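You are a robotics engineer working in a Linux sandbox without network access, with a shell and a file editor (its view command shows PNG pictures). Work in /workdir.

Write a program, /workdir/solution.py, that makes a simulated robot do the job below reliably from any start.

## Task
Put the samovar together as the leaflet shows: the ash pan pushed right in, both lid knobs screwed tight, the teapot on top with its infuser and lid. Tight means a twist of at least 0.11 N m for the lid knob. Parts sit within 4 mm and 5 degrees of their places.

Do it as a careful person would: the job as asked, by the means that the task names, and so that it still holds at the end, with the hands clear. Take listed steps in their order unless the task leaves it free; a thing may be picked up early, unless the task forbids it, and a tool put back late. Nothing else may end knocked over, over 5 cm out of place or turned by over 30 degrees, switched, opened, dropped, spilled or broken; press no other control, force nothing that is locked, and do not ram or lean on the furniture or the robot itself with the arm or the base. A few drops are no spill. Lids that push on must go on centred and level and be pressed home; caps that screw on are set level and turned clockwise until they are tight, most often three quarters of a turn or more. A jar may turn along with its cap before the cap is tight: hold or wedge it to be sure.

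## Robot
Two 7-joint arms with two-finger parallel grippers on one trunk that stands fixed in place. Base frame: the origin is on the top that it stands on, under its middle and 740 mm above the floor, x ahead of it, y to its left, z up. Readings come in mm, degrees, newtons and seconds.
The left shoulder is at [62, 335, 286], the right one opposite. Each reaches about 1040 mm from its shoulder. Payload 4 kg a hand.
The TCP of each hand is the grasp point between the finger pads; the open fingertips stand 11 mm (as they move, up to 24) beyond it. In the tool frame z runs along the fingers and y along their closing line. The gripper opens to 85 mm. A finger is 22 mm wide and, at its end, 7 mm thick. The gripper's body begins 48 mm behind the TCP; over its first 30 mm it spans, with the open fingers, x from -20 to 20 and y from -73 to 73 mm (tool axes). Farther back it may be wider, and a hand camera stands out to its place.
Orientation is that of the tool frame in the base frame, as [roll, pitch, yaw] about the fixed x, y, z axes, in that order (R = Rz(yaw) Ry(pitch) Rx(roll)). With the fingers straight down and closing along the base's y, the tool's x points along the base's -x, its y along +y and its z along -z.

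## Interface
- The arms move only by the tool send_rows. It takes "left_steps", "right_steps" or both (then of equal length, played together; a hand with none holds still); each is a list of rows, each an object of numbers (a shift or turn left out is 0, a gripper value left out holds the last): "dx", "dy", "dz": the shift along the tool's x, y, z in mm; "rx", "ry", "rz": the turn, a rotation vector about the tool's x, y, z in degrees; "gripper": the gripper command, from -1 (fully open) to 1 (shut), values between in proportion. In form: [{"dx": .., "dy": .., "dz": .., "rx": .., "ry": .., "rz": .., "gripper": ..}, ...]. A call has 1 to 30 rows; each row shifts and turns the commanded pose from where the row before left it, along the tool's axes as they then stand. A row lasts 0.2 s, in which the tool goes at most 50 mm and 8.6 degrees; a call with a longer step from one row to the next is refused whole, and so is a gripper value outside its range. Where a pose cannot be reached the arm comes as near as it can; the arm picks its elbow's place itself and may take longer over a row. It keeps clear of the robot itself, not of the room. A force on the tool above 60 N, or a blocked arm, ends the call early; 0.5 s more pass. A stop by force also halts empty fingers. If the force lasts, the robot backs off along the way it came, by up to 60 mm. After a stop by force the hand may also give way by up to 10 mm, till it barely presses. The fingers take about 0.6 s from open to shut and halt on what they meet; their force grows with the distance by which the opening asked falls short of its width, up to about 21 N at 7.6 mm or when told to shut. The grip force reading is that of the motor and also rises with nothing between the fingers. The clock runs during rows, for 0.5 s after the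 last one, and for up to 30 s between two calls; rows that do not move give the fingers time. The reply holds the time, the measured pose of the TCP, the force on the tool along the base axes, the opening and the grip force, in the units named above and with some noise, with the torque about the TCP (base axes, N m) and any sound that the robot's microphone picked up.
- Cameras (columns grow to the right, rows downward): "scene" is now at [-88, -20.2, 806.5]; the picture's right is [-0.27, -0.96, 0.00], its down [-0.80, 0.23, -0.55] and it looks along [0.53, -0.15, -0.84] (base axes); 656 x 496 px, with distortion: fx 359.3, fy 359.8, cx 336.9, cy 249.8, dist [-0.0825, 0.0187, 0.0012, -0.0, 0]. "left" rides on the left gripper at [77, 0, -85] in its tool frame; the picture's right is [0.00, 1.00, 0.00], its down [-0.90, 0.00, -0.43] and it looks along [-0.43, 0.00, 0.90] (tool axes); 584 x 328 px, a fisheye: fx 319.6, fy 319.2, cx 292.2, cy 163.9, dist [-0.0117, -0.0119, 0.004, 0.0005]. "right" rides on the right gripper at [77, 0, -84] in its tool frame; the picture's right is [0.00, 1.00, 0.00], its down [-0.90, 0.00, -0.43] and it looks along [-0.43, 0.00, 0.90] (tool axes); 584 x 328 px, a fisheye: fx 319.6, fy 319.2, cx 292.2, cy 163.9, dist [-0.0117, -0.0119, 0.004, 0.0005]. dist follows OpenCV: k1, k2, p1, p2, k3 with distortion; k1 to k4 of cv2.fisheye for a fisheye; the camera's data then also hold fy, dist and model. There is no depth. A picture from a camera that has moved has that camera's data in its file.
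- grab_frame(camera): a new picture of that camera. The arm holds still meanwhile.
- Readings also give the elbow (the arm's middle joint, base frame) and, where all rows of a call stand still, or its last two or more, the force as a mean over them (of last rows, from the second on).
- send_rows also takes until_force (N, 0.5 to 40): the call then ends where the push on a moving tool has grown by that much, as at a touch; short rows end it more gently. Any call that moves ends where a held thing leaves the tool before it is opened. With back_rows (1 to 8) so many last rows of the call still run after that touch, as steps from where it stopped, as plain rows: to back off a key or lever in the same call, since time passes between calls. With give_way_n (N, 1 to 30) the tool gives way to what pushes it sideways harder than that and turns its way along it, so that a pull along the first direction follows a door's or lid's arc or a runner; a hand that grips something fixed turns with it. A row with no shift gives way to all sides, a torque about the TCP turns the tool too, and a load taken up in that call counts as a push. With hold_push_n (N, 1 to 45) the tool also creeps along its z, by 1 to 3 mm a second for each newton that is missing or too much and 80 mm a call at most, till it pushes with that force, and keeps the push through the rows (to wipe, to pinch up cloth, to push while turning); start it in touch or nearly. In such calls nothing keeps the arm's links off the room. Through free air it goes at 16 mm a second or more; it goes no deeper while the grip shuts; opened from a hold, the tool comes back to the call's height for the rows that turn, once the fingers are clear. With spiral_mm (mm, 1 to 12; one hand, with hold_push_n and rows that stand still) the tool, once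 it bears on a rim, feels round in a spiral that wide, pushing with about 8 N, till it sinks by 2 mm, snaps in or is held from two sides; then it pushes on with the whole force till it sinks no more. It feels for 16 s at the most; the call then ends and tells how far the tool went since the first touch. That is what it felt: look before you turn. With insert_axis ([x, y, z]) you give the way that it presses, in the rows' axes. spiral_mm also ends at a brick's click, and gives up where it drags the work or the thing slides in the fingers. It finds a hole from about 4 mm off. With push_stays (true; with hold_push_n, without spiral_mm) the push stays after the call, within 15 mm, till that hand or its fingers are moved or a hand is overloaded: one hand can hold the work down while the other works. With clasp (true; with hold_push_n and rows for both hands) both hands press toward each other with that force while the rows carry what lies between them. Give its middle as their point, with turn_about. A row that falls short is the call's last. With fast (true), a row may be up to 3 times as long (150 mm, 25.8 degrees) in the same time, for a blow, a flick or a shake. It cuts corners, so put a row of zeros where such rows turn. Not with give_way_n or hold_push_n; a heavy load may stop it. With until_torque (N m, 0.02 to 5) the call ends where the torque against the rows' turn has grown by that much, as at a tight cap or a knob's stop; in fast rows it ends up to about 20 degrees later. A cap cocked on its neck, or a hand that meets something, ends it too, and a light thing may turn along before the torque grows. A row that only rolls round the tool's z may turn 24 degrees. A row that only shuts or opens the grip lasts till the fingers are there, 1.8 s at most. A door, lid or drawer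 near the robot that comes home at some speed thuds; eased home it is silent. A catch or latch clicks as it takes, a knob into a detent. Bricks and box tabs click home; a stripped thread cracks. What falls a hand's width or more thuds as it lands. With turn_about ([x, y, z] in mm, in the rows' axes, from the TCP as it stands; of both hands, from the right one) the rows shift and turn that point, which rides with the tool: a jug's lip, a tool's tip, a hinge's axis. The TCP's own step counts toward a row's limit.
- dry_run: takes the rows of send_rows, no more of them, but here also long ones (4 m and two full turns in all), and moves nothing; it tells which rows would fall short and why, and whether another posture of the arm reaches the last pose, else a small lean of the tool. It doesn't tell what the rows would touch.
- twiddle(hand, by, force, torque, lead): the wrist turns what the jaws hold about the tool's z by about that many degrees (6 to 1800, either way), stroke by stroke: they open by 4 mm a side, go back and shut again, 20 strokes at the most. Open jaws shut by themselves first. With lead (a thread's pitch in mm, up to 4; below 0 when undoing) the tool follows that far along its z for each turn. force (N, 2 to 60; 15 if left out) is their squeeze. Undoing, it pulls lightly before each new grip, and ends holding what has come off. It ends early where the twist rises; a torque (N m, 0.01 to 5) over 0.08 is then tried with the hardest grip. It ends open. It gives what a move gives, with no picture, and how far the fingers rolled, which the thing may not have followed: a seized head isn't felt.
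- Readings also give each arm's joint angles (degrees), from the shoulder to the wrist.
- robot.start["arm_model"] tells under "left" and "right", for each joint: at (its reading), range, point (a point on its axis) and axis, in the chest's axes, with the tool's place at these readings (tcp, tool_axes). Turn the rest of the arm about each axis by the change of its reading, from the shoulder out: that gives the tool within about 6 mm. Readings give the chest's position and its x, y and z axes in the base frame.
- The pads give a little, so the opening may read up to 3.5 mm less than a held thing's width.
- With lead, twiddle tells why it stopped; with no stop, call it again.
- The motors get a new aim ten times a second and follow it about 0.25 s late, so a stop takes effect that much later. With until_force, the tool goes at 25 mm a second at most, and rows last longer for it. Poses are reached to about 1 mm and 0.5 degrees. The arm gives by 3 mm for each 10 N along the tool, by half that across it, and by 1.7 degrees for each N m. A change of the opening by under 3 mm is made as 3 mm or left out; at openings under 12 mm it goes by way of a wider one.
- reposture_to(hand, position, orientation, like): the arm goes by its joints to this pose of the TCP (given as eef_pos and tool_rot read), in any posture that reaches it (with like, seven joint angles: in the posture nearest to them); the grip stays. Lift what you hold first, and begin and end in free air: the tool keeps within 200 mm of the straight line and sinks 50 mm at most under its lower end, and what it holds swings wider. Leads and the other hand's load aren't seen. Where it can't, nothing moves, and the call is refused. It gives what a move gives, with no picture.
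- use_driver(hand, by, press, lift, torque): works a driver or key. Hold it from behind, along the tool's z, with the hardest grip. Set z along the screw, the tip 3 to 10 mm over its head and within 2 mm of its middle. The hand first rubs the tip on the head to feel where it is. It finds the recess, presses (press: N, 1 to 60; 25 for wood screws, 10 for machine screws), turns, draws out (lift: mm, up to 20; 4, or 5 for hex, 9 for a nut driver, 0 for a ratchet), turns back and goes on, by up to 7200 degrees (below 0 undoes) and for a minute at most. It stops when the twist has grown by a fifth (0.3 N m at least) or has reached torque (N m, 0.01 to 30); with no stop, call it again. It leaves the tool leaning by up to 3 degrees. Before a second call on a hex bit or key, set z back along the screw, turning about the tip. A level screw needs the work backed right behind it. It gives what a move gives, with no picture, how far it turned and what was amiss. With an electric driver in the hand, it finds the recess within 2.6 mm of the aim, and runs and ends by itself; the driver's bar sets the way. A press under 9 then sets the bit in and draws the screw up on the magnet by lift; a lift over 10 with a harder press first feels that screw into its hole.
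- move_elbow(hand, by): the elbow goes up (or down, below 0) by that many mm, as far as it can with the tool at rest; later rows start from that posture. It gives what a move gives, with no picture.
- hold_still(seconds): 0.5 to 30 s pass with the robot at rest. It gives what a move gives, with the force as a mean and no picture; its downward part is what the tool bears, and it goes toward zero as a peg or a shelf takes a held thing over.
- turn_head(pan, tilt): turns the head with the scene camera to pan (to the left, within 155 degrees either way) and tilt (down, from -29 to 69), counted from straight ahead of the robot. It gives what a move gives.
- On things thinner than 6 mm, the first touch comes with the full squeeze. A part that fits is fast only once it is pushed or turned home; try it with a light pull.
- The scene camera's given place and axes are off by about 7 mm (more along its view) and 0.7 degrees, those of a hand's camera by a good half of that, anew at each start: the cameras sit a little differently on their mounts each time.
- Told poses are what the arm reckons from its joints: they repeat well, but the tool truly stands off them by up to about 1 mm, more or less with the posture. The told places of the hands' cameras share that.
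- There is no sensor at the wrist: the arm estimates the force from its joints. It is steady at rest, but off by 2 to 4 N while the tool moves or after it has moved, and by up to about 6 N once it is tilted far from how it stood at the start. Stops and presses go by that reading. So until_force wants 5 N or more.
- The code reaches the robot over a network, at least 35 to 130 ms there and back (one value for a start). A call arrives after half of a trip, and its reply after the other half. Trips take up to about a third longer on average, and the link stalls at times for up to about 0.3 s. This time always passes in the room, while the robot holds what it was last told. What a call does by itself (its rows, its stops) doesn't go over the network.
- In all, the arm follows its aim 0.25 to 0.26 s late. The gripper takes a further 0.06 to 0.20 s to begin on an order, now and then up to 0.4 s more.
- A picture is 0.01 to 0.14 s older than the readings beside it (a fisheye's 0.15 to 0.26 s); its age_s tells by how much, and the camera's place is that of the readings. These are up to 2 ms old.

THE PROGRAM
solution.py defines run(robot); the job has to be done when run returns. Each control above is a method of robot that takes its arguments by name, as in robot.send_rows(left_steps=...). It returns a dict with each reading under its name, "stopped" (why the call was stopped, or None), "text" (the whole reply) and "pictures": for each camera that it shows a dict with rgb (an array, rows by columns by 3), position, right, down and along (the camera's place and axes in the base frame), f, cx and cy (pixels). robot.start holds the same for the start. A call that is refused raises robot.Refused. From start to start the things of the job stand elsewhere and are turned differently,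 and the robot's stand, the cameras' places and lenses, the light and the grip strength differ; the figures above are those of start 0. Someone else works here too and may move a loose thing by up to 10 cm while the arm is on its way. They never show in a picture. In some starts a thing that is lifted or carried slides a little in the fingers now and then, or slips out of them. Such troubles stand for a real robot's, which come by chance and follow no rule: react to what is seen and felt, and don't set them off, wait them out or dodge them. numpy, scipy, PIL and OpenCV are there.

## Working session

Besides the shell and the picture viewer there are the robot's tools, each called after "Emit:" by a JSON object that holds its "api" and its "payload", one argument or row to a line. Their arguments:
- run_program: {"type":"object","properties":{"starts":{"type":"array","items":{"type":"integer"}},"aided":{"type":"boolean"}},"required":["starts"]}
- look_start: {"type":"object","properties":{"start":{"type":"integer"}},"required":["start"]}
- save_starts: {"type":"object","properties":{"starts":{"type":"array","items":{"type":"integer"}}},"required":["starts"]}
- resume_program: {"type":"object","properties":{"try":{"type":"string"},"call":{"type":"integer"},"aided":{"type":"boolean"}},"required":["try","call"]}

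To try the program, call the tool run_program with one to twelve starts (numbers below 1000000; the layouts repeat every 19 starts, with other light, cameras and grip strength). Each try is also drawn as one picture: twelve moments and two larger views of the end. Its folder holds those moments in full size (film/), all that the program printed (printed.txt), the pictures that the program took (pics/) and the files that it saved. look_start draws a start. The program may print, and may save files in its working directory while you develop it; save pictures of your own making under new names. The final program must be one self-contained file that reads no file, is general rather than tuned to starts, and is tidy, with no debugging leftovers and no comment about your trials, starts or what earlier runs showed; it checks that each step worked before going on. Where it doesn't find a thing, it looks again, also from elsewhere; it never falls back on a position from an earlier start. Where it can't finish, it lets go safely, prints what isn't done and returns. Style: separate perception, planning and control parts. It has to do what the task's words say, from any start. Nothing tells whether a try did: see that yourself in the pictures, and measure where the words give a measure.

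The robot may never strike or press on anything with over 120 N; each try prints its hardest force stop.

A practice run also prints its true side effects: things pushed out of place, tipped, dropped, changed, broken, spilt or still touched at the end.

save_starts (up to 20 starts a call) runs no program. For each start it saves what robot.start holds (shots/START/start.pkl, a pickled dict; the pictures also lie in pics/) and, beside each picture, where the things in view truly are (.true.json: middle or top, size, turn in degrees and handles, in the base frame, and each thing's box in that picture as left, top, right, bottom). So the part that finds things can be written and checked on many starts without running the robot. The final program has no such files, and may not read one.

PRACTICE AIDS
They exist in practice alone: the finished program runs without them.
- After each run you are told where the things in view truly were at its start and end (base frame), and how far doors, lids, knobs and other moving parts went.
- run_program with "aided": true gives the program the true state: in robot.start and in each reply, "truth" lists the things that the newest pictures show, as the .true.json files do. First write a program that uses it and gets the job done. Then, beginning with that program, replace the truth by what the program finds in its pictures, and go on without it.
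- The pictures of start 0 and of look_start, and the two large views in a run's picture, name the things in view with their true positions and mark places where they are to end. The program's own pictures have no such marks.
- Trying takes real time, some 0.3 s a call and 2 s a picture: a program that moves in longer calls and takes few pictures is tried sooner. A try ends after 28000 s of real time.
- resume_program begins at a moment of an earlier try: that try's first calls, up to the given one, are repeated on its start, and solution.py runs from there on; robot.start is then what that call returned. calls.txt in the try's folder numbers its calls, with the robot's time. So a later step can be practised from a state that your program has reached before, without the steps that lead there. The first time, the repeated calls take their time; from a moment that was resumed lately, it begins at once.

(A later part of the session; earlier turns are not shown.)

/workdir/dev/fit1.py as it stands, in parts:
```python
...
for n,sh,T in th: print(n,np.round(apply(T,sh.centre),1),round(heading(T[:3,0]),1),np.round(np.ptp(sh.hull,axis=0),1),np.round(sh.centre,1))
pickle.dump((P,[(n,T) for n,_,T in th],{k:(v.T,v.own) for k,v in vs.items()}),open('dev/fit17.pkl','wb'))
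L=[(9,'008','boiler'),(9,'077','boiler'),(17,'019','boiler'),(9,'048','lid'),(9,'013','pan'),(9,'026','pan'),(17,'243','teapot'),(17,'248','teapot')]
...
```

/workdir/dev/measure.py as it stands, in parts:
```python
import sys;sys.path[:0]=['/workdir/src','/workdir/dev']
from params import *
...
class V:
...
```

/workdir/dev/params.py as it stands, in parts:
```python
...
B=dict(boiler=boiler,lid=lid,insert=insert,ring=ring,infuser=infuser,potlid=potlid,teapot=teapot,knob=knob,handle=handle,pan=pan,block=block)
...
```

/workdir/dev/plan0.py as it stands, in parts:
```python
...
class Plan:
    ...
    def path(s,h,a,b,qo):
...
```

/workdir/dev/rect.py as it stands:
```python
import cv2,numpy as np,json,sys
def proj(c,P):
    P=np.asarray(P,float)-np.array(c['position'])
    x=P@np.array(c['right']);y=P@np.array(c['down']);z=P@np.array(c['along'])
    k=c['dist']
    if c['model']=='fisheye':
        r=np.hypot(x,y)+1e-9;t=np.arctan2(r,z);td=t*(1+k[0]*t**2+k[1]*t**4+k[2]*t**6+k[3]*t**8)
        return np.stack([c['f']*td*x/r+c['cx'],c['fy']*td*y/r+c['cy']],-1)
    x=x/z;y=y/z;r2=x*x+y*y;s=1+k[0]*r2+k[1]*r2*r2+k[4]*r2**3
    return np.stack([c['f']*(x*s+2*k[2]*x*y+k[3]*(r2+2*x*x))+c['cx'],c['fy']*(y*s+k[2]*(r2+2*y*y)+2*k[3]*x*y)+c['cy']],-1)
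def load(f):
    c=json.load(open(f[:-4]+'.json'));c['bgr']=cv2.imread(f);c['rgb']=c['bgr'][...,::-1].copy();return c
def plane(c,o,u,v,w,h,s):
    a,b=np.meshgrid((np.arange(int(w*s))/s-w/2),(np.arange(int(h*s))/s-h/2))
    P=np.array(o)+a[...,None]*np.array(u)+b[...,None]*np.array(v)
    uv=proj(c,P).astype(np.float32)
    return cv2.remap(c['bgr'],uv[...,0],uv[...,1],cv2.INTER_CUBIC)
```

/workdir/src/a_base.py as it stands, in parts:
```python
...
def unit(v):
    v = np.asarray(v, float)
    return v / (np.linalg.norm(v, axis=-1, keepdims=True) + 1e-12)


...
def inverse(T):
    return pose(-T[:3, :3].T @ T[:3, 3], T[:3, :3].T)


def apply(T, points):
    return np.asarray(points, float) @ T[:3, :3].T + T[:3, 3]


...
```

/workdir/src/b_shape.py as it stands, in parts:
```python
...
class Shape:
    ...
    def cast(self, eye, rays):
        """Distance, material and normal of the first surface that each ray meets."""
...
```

View /workdir/pics/a.png

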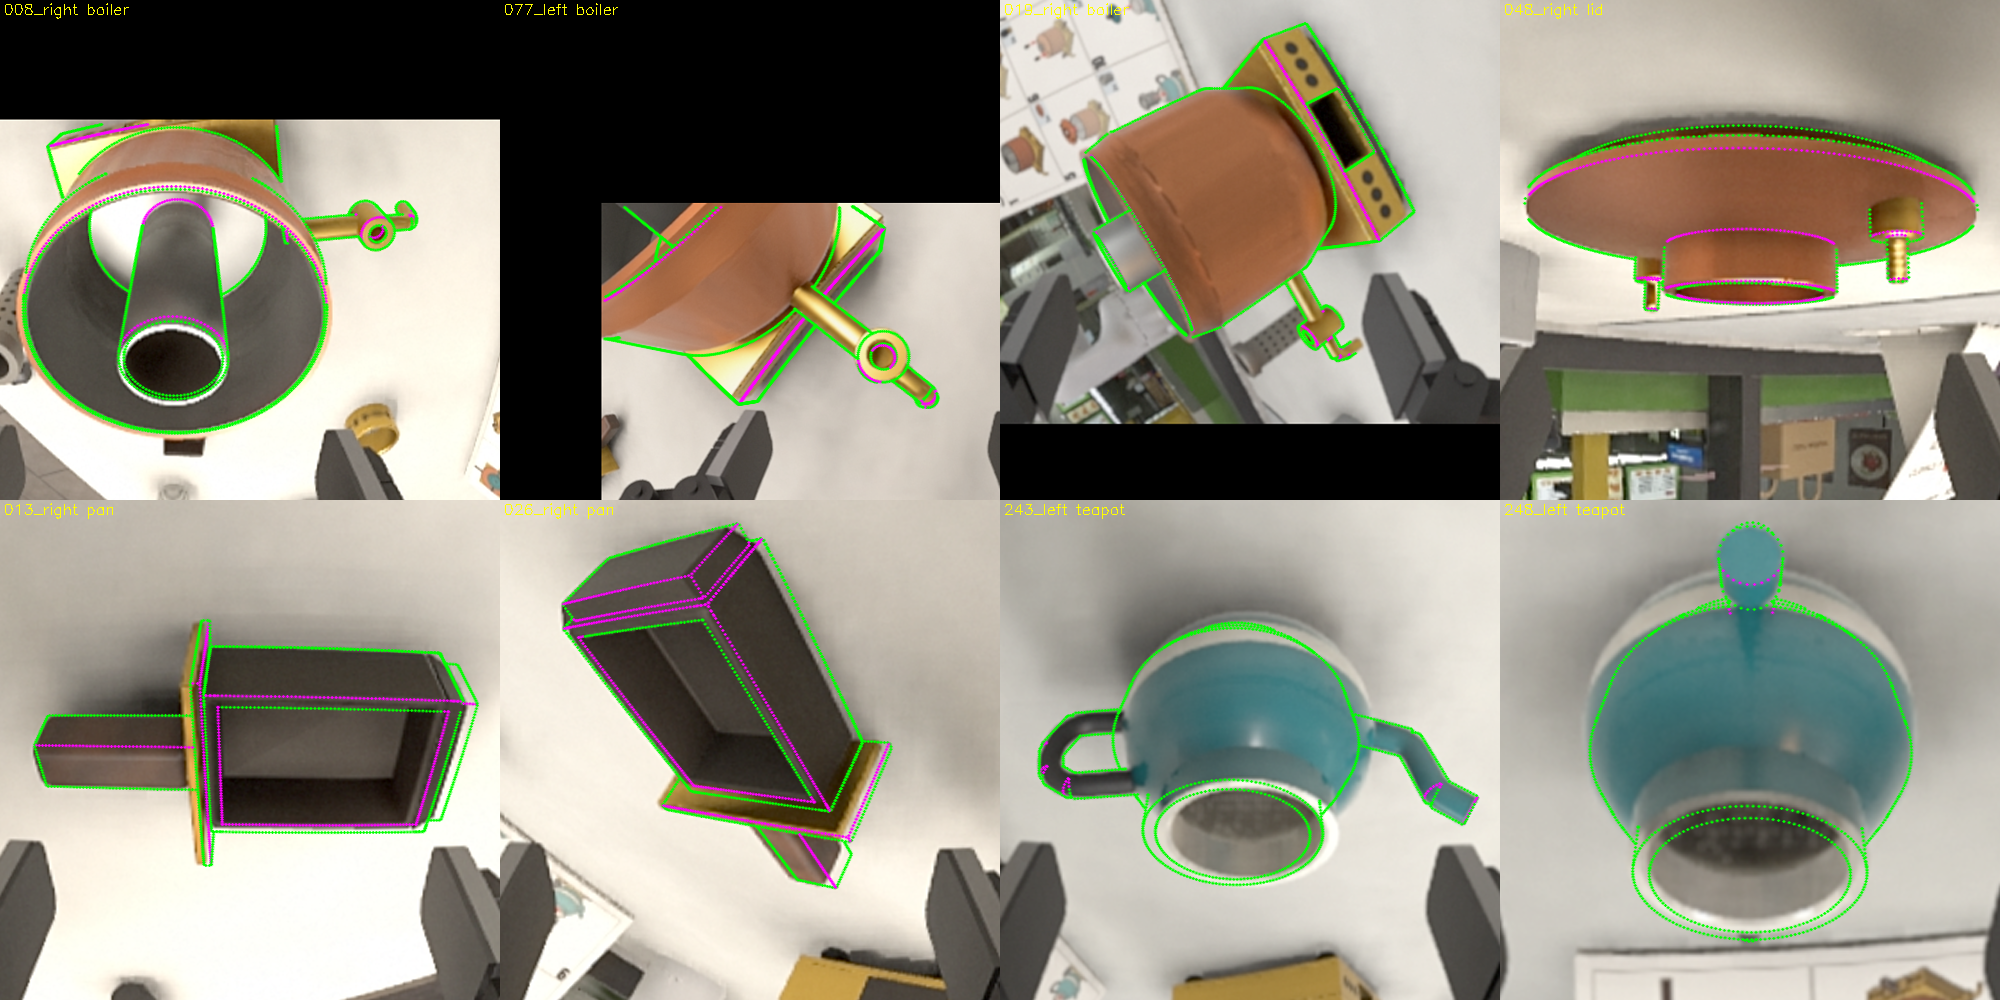

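```bash
cd /workdir; python3 -c "import matplotlib; print(matplotlib.__version__)"; cat > dev/colors.py <<'EOF'
import sys;sys.path[:0]=['/workdir/src','/workdir/dev']
from measure import *
Pf,thT,vT=pickle.load(open('dev/fit17.pkl','rb'))
th=[(n,B[n](Pf[n]),T) for n,T in thT]
def rays(c):
    H,W=c['rgb'].shape[:2];u,v=np.meshgrid(np.arange(W),np.arange(H));p=np.stack([u,v],-1).reshape(-1,1,2).astype(float)
    K=np.array([[c['f'],0,c['cx']],[0,c['fy'],c['cy']],[0,0,1]])
    x=(cv2.fisheye.undistortPoints(p,K,np.array(c['dist'])) if c['model']=='fisheye' else cv2.undistortPoints(p,K,np.array(c['dist'])))[:,0]
    return unit(np.c_[x,np.ones(len(x))])
D={}
for (st,k),(T,own) in vT.items():
    f=glob.glob(f"runs/{'006_start17' if st==17 else '007_start9'}/pics/{k}_*.png")[0];v=V(f);v.T=T
    r=rays(v.c)@T[:3,:3].T;e=T[:3,3]
    t=np.where(r[:,2]<-.01,-e[2]/r[:,2],1e5);Pt=e+r*t[:,None]
    d=np.full(len(r),np.inf);m=np.where(np.hypot(Pt[:,0]-450,Pt[:,1]-100)<260,0,-1)
    for j in own:
        n,sh,To=th[j];I=inverse(To);a,b,_=sh.cast(apply(I,e),r@I[:3,:3].T);f_=a<d;d[f_]=a[f_];m[f_]=b[f_]+20*(list(B).index(n)+1)
    m=m.reshape(v.mask.shape);m[v.mask==0]=-1;mm=m.astype(np.float32)
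    ok=cv2.erode(mm,np.ones((7,7)))==cv2.dilate(mm,np.ones((7,7)))
    im=cv2.GaussianBlur(v.c['rgb'].astype(np.float32),(0,0),.8)
    tb=im[ok&(m==0)]
    if len(tb)<5000: continue
    w=np.median(tb/tb.mean(1,keepdims=True),0)*np.percentile(tb.mean(1),70)
    if int(k)%3==0: print(st,k,np.round(w))
    x=im/w+.03
    F=np.stack([np.log(x[...,0]/x[...,1]),np.log(x[...,1]/x[...,2]),(x-.03).mean(2)],-1)
    for q in np.unique(m[ok]):
        if q>=0: D.setdefault(q,[]).append(F[ok&(m==q)][::3])
N='TABLE COPPER BRASS WOOD TEAL BLACK BROWN IRON STEEL CREAM HOLLOW ANY'.split()
for q in sorted(D,key=lambda q:(q%20,q)):
    F=np.vstack(D[q]);print('%-7s %-8s %6d'%(N[q%20],(['']+list(B))[q//20],len(F)),*[np.round(np.percentile(F[:,i],[3,15,50,85,97]),2) for i in range(3)])
EOF
python3 dev/colors.py 2>&1 | sed 's/  */ /g'
```

```text
17 012 [180. 176. 168.]
17 042 [191. 187. 180.]
17 105 [208. 205. 197.]
17 114 [183. 177. 167.]
17 129 [215. 209. 199.]
17 135 [170. 164. 153.]
17 144 [212. 207. 197.]
17 168 [182. 177. 169.]
17 174 [177. 173. 166.]
17 180 [179. 175. 167.]
17 192 [217. 210. 196.]
17 195 [203. 196. 182.]
17 201 [190. 184. 171.]
17 219 [194. 188. 175.]
17 225 [149. 143. 131.]
17 243 [225. 219. 207.]
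9 033 [238. 226. 207.]
TABLE 923581 [-0.03 -0.01 0. 0.01 0.08] [-0.02 -0.01 -0. 0.02 0.06] [0.47 0.68 0.93 1.05 1.13]
COPPER boiler 40245 [0.32 0.48 0.58 0.63 0.77] [0.19 0.33 0.51 0.59 1.1 ] [0.14 0.26 0.38 0.45 0.55]
COPPER lid 61279 [0.3 0.48 0.57 0.64 0.86] [0.22 0.35 0.46 0.55 0.76] [0.19 0.29 0.4 0.68 0.94]
BRASS boiler 31527 [0.01 0.17 0.25 0.3 0.48] [0.07 0.4 0.83 0.95 1.11] [0.14 0.27 0.44 0.53 0.97]
BRASS lid 1462 [0.1 0.22 0.32 0.5 0.78] [0.51 0.75 0.98 1.29 1.6 ] [0.14 0.22 0.34 0.56 0.88]
BRASS ring 27185 [0.13 0.21 0.26 0.29 0.39] [0.26 0.58 0.88 1.01 1.21] [0.14 0.26 0.36 0.48 0.73]
BRASS knob 2502 [-0.01 0.01 0.09 0.26 0.3 ] [-0.05 -0.04 0.04 0.93 1.02] [0.12 0.21 0.34 0.74 0.91]
BRASS handle 1184 [0.23 0.27 0.29 0.32 0.57] [0.58 0.81 0.95 1.06 1.16] [0.04 0.16 0.31 0.43 0.49]
BRASS pan 1442 [0.05 0.24 0.26 0.3 0.38] [0.08 0.77 0.94 1.08 1.32] [0.09 0.15 0.36 0.44 0.64]
WOOD block 68822 [0.15 0.19 0.21 0.26 0.33] [0.23 0.26 0.32 0.37 0.45] [0.26 0.37 0.69 0.87 0.96]
TEAL potlid 554 [-1. -0.95 -0.75 -0.32 -0.11] [-0.13 -0.12 -0.11 -0.08 -0.07] [0.4 0.44 0.58 0.82 1.14]
TEAL teapot 6679 [-0.91 -0.77 -0.48 -0.23 0.01] [-0.12 -0.1 -0.08 -0.03 0.03] [0.25 0.3 0.4 0.61 0.95]
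BLACK potlid 106 [-0.1 -0.06 -0.01 0.03 0.05] [-0.05 -0.04 -0.03 -0.01 -0. ] [0.14 0.16 0.19 0.27 0.34]
BLACK teapot 247 [-0.02 -0.01 -0. 0.02 0.03] [-0.05 -0.04 -0.03 0. 0.02] [0.1 0.11 0.14 0.22 0.26]
BLACK knob 10239 [-0.02 0. 0.04 0.25 0.34] [-0.06 -0.04 0. 0.76 1.01] [0.09 0.16 0.25 0.43 0.79]
BLACK pan 34215 [0.04 0.06 0.09 0.14 0.22] [0.04 0.06 0.09 0.15 0.2 ] [0.02 0.06 0.14 0.22 0.27]
BROWN handle 5642 [0.18 0.24 0.28 0.34 0.41] [0.08 0.14 0.18 0.22 0.3 ] [0.11 0.13 0.15 0.2 0.37]
BROWN pan 3757 [0.05 0.15 0.21 0.28 0.32] [0.01 0.04 0.11 0.18 0.23] [0.12 0.15 0.27 0.46 0.54]
BROWN block 283 [0.17 0.31 0.4 0.46 0.51] [0.18 0.43 0.58 0.65 0.69] [0.04 0.07 0.12 0.2 0.34]
IRON boiler 12972 [-0.03 -0.02 0.02 0.05 0.15] [0. 0.02 0.04 0.06 0.09] [0.12 0.17 0.22 0.27 0.32]
IRON insert 14639 [0.02 0.03 0.06 0.1 0.13] [0.03 0.05 0.07 0.12 0.16] [0.09 0.23 0.35 0.47 0.58]
IRON infuser 4943 [-0.05 -0.04 -0.02 0. 0.04] [-0.04 -0.03 -0.01 0.01 0.03] [0.15 0.2 0.28 0.39 0.73]
STEEL boiler 6969 [-0.04 -0.02 0. 0.06 0.54] [-0.08 -0.01 0.02 0.05 0.45] [0.18 0.23 0.47 0.79 1.04]
STEEL infuser 16594 [-0.04 -0.02 -0. 0.01 0.03] [-0.06 -0.03 0.02 0.03 0.05] [0.42 0.51 0.64 0.85 1.2 ]
CREAM teapot 3 [-0. 0.01 0.04 0.05 0.05] [0.01 0.03 0.1 0.1 0.11] [0.36 0.37 0.39 0.72 0.84]
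HOLLOW boiler 3183 [0.02 0.09 0.18 0.29 0.39] [-0.03 0.02 0.14 0.91 1.13] [0. 0. 0.04 0.13 0.38]
HOLLOW insert 1527 [0.02 0.05 0.08 0.12 0.15] [0.04 0.06 0.1 0.15 0.2 ] [0.03 0.05 0.11 0.16 0.18]
HOLLOW knob 1 [0.04 0.04 0.04 0.04 0.04] [0.02 0.02 0.02 0.02 0.02] [0.17 0.17 0.17 0.17 0.17]
ANY teapot 1016 [-0.01 0.02 0.04 0.06 0.06] [0.04 0.06 0.09 0.1 0.12] [0.22 0.24 0.39 0.45 0.76]Traceback (most recent call last):
  File "<string>", line 1, in <module>
    import matplotlib; print(matplotlib.__version__)
    ^^^^^^^^^^^^^^^^^
ModuleNotFoundError: No module named 'matplotlib'
```

```bash
cd /workdir; ls -la . src dev runs; cat src/a_base.py
```

```text
.:
total 40
drwxr-xr-x  8 agent agent 4096 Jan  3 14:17 .
drwxr-xr-x 22 root  root  4096 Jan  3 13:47 ..
drwxr-xr-x  3 agent agent 4096 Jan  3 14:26 dev
drwxr-xr-x  2 agent agent 4096 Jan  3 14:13 pics
drwxr-xr-x  8 agent agent 4096 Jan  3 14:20 runs
drwxr-xr-x 21 agent agent 4096 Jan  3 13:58 shots
-rw-r--r--  1 agent agent 2253 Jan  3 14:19 solution.py
drwxr-xr-x  3 agent agent 4096 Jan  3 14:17 src
drwxr-xr-x  3 agent agent 4096 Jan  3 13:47 start0

dev:
total 84
drwxr-xr-x 3 agent agent  4096 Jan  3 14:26 .
drwxr-xr-x 8 agent agent  4096 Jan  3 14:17 ..
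drwxr-xr-x 2 agent agent  4096 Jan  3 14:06 __pycache__
-rw-r--r-- 1 agent agent  1865 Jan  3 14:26 colors.py
-rw-r--r-- 1 agent agent  1253 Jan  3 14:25 fit1.py
-rw-r--r-- 1 agent agent 19710 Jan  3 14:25 fit17.pkl
-rw-r--r-- 1 agent agent  4760 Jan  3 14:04 kin0.py
-rw-r--r-- 1 agent agent  6874 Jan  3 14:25 measure.py
-rw-r--r-- 1 agent agent  2656 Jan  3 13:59 mlib.py
-rw-r--r-- 1 agent agent   558 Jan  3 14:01 mont.py
-rw-r--r-- 1 agent agent  5811 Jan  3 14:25 params.py
-rw-r--r-- 1 agent agent  5348 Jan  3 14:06 plan0.py
-rw-r--r-- 1 agent agent   966 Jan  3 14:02 rect.py

runs:
total 32
drwxr-xr-x 8 agent agent 4096 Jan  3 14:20 .
drwxr-xr-x 8 agent agent 4096 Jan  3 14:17 ..
drwxr-xr-x 3 agent agent 4096 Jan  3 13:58 002_start1
drwxr-xr-x 4 agent agent 4096 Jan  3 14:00 003_start5
drwxr-xr-x 4 agent agent 4096 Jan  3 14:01 004_start5
drwxr-xr-x 4 agent agent 4096 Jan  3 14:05 005_start17
drwxr-xr-x 4 agent agent 4096 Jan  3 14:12 006_start17
drwxr-xr-x 4 agent agent 4096 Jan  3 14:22 007_start9

src:
total 24
drwxr-xr-x 3 agent agent 4096 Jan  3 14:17 .
drwxr-xr-x 8 agent agent 4096 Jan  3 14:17 ..
drwxr-xr-x 2 agent agent 4096 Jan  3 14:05 __pycache__
-rw-r--r-- 1 agent agent 2465 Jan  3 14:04 a_base.py
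-rw-r--r-- 1 agent agent 6923 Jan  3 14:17 b_shape.py
"""Assembles the samovar as its leaflet shows.

Lengths are in mm, angles in degrees and poses are 4 x 4 matrices in the base frame.
The file has five parts: geometry, models, perception, planning and control; the job comes last.
"""
import itertools
from dataclasses import dataclass, field

import cv2
import numpy as np
from scipy import ndimage
from scipy.spatial.transform import Rotation

# ======================================================================================
# Geometry
# ======================================================================================

X, Y, Z = np.eye(3)
HANDS = ("left", "right")


class Trouble(Exception):
    """A step did not go as planned."""


def unit(v):
    v = np.asarray(v, float)
    return v / (np.linalg.norm(v, axis=-1, keepdims=True) + 1e-12)


def wrap(angle, period=360.0):
    return (angle + period / 2) % period - period / 2


def rotation(axis, angle):
    return Rotation.from_rotvec(unit(axis) * angle, degrees=True).as_matrix()


def rotvec(R):
    return Rotation.from_matrix(R).as_rotvec(degrees=True)


def pose(p=(0, 0, 0), R=None):
    T = np.eye(4)
    T[:3, 3] = p
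    if R is not None:
        T[:3, :3] = R
    return T


def shift(x=0.0, y=0.0, z=0.0):
    return pose((x, y, z))


def turn(axis, angle):
    return pose(R=rotation(axis, angle))


def inverse(T):
    return pose(-T[:3, :3].T @ T[:3, 3], T[:3, :3].T)


def apply(T, points):
    return np.asarray(points, float) @ T[:3, :3].T + T[:3, 3]


def moved(T, v):
    """T shifted by v in the base frame."""
    return pose(T[:3, 3] + v, T[:3, :3])


def heading(v):
    return float(np.degrees(np.arctan2(v[1], v[0])))


def angle_between(a, b):
    return float(np.degrees(np.arccos(np.clip(unit(a) @ unit(b), -1, 1))))


def gap(A, B):
    """Distance and angle between two poses."""
    return np.linalg.norm(A[:3, 3] - B[:3, 3]), np.linalg.norm(rotvec(A[:3, :3].T @ B[:3, :3]))


def between(A, B, s):
    R = A[:3, :3] @ Rotation.from_rotvec(s * rotvec(A[:3, :3].T @ B[:3, :3]), degrees=True).as_matrix()
    return pose(A[:3, 3] + s * (B[:3, 3] - A[:3, 3]), R)


def frame(p, z, x):
    """The pose at p with that z axis and its x axis as near to x as can be."""
    z = unit(z)
    x = unit(x - z * (z @ x))
    return pose(p, np.column_stack([x, np.cross(z, x), z]))


def swing(a, b):
    """The least rotation that takes direction a to direction b."""
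    return rotation(np.cross(a, b), angle_between(a, b))
```

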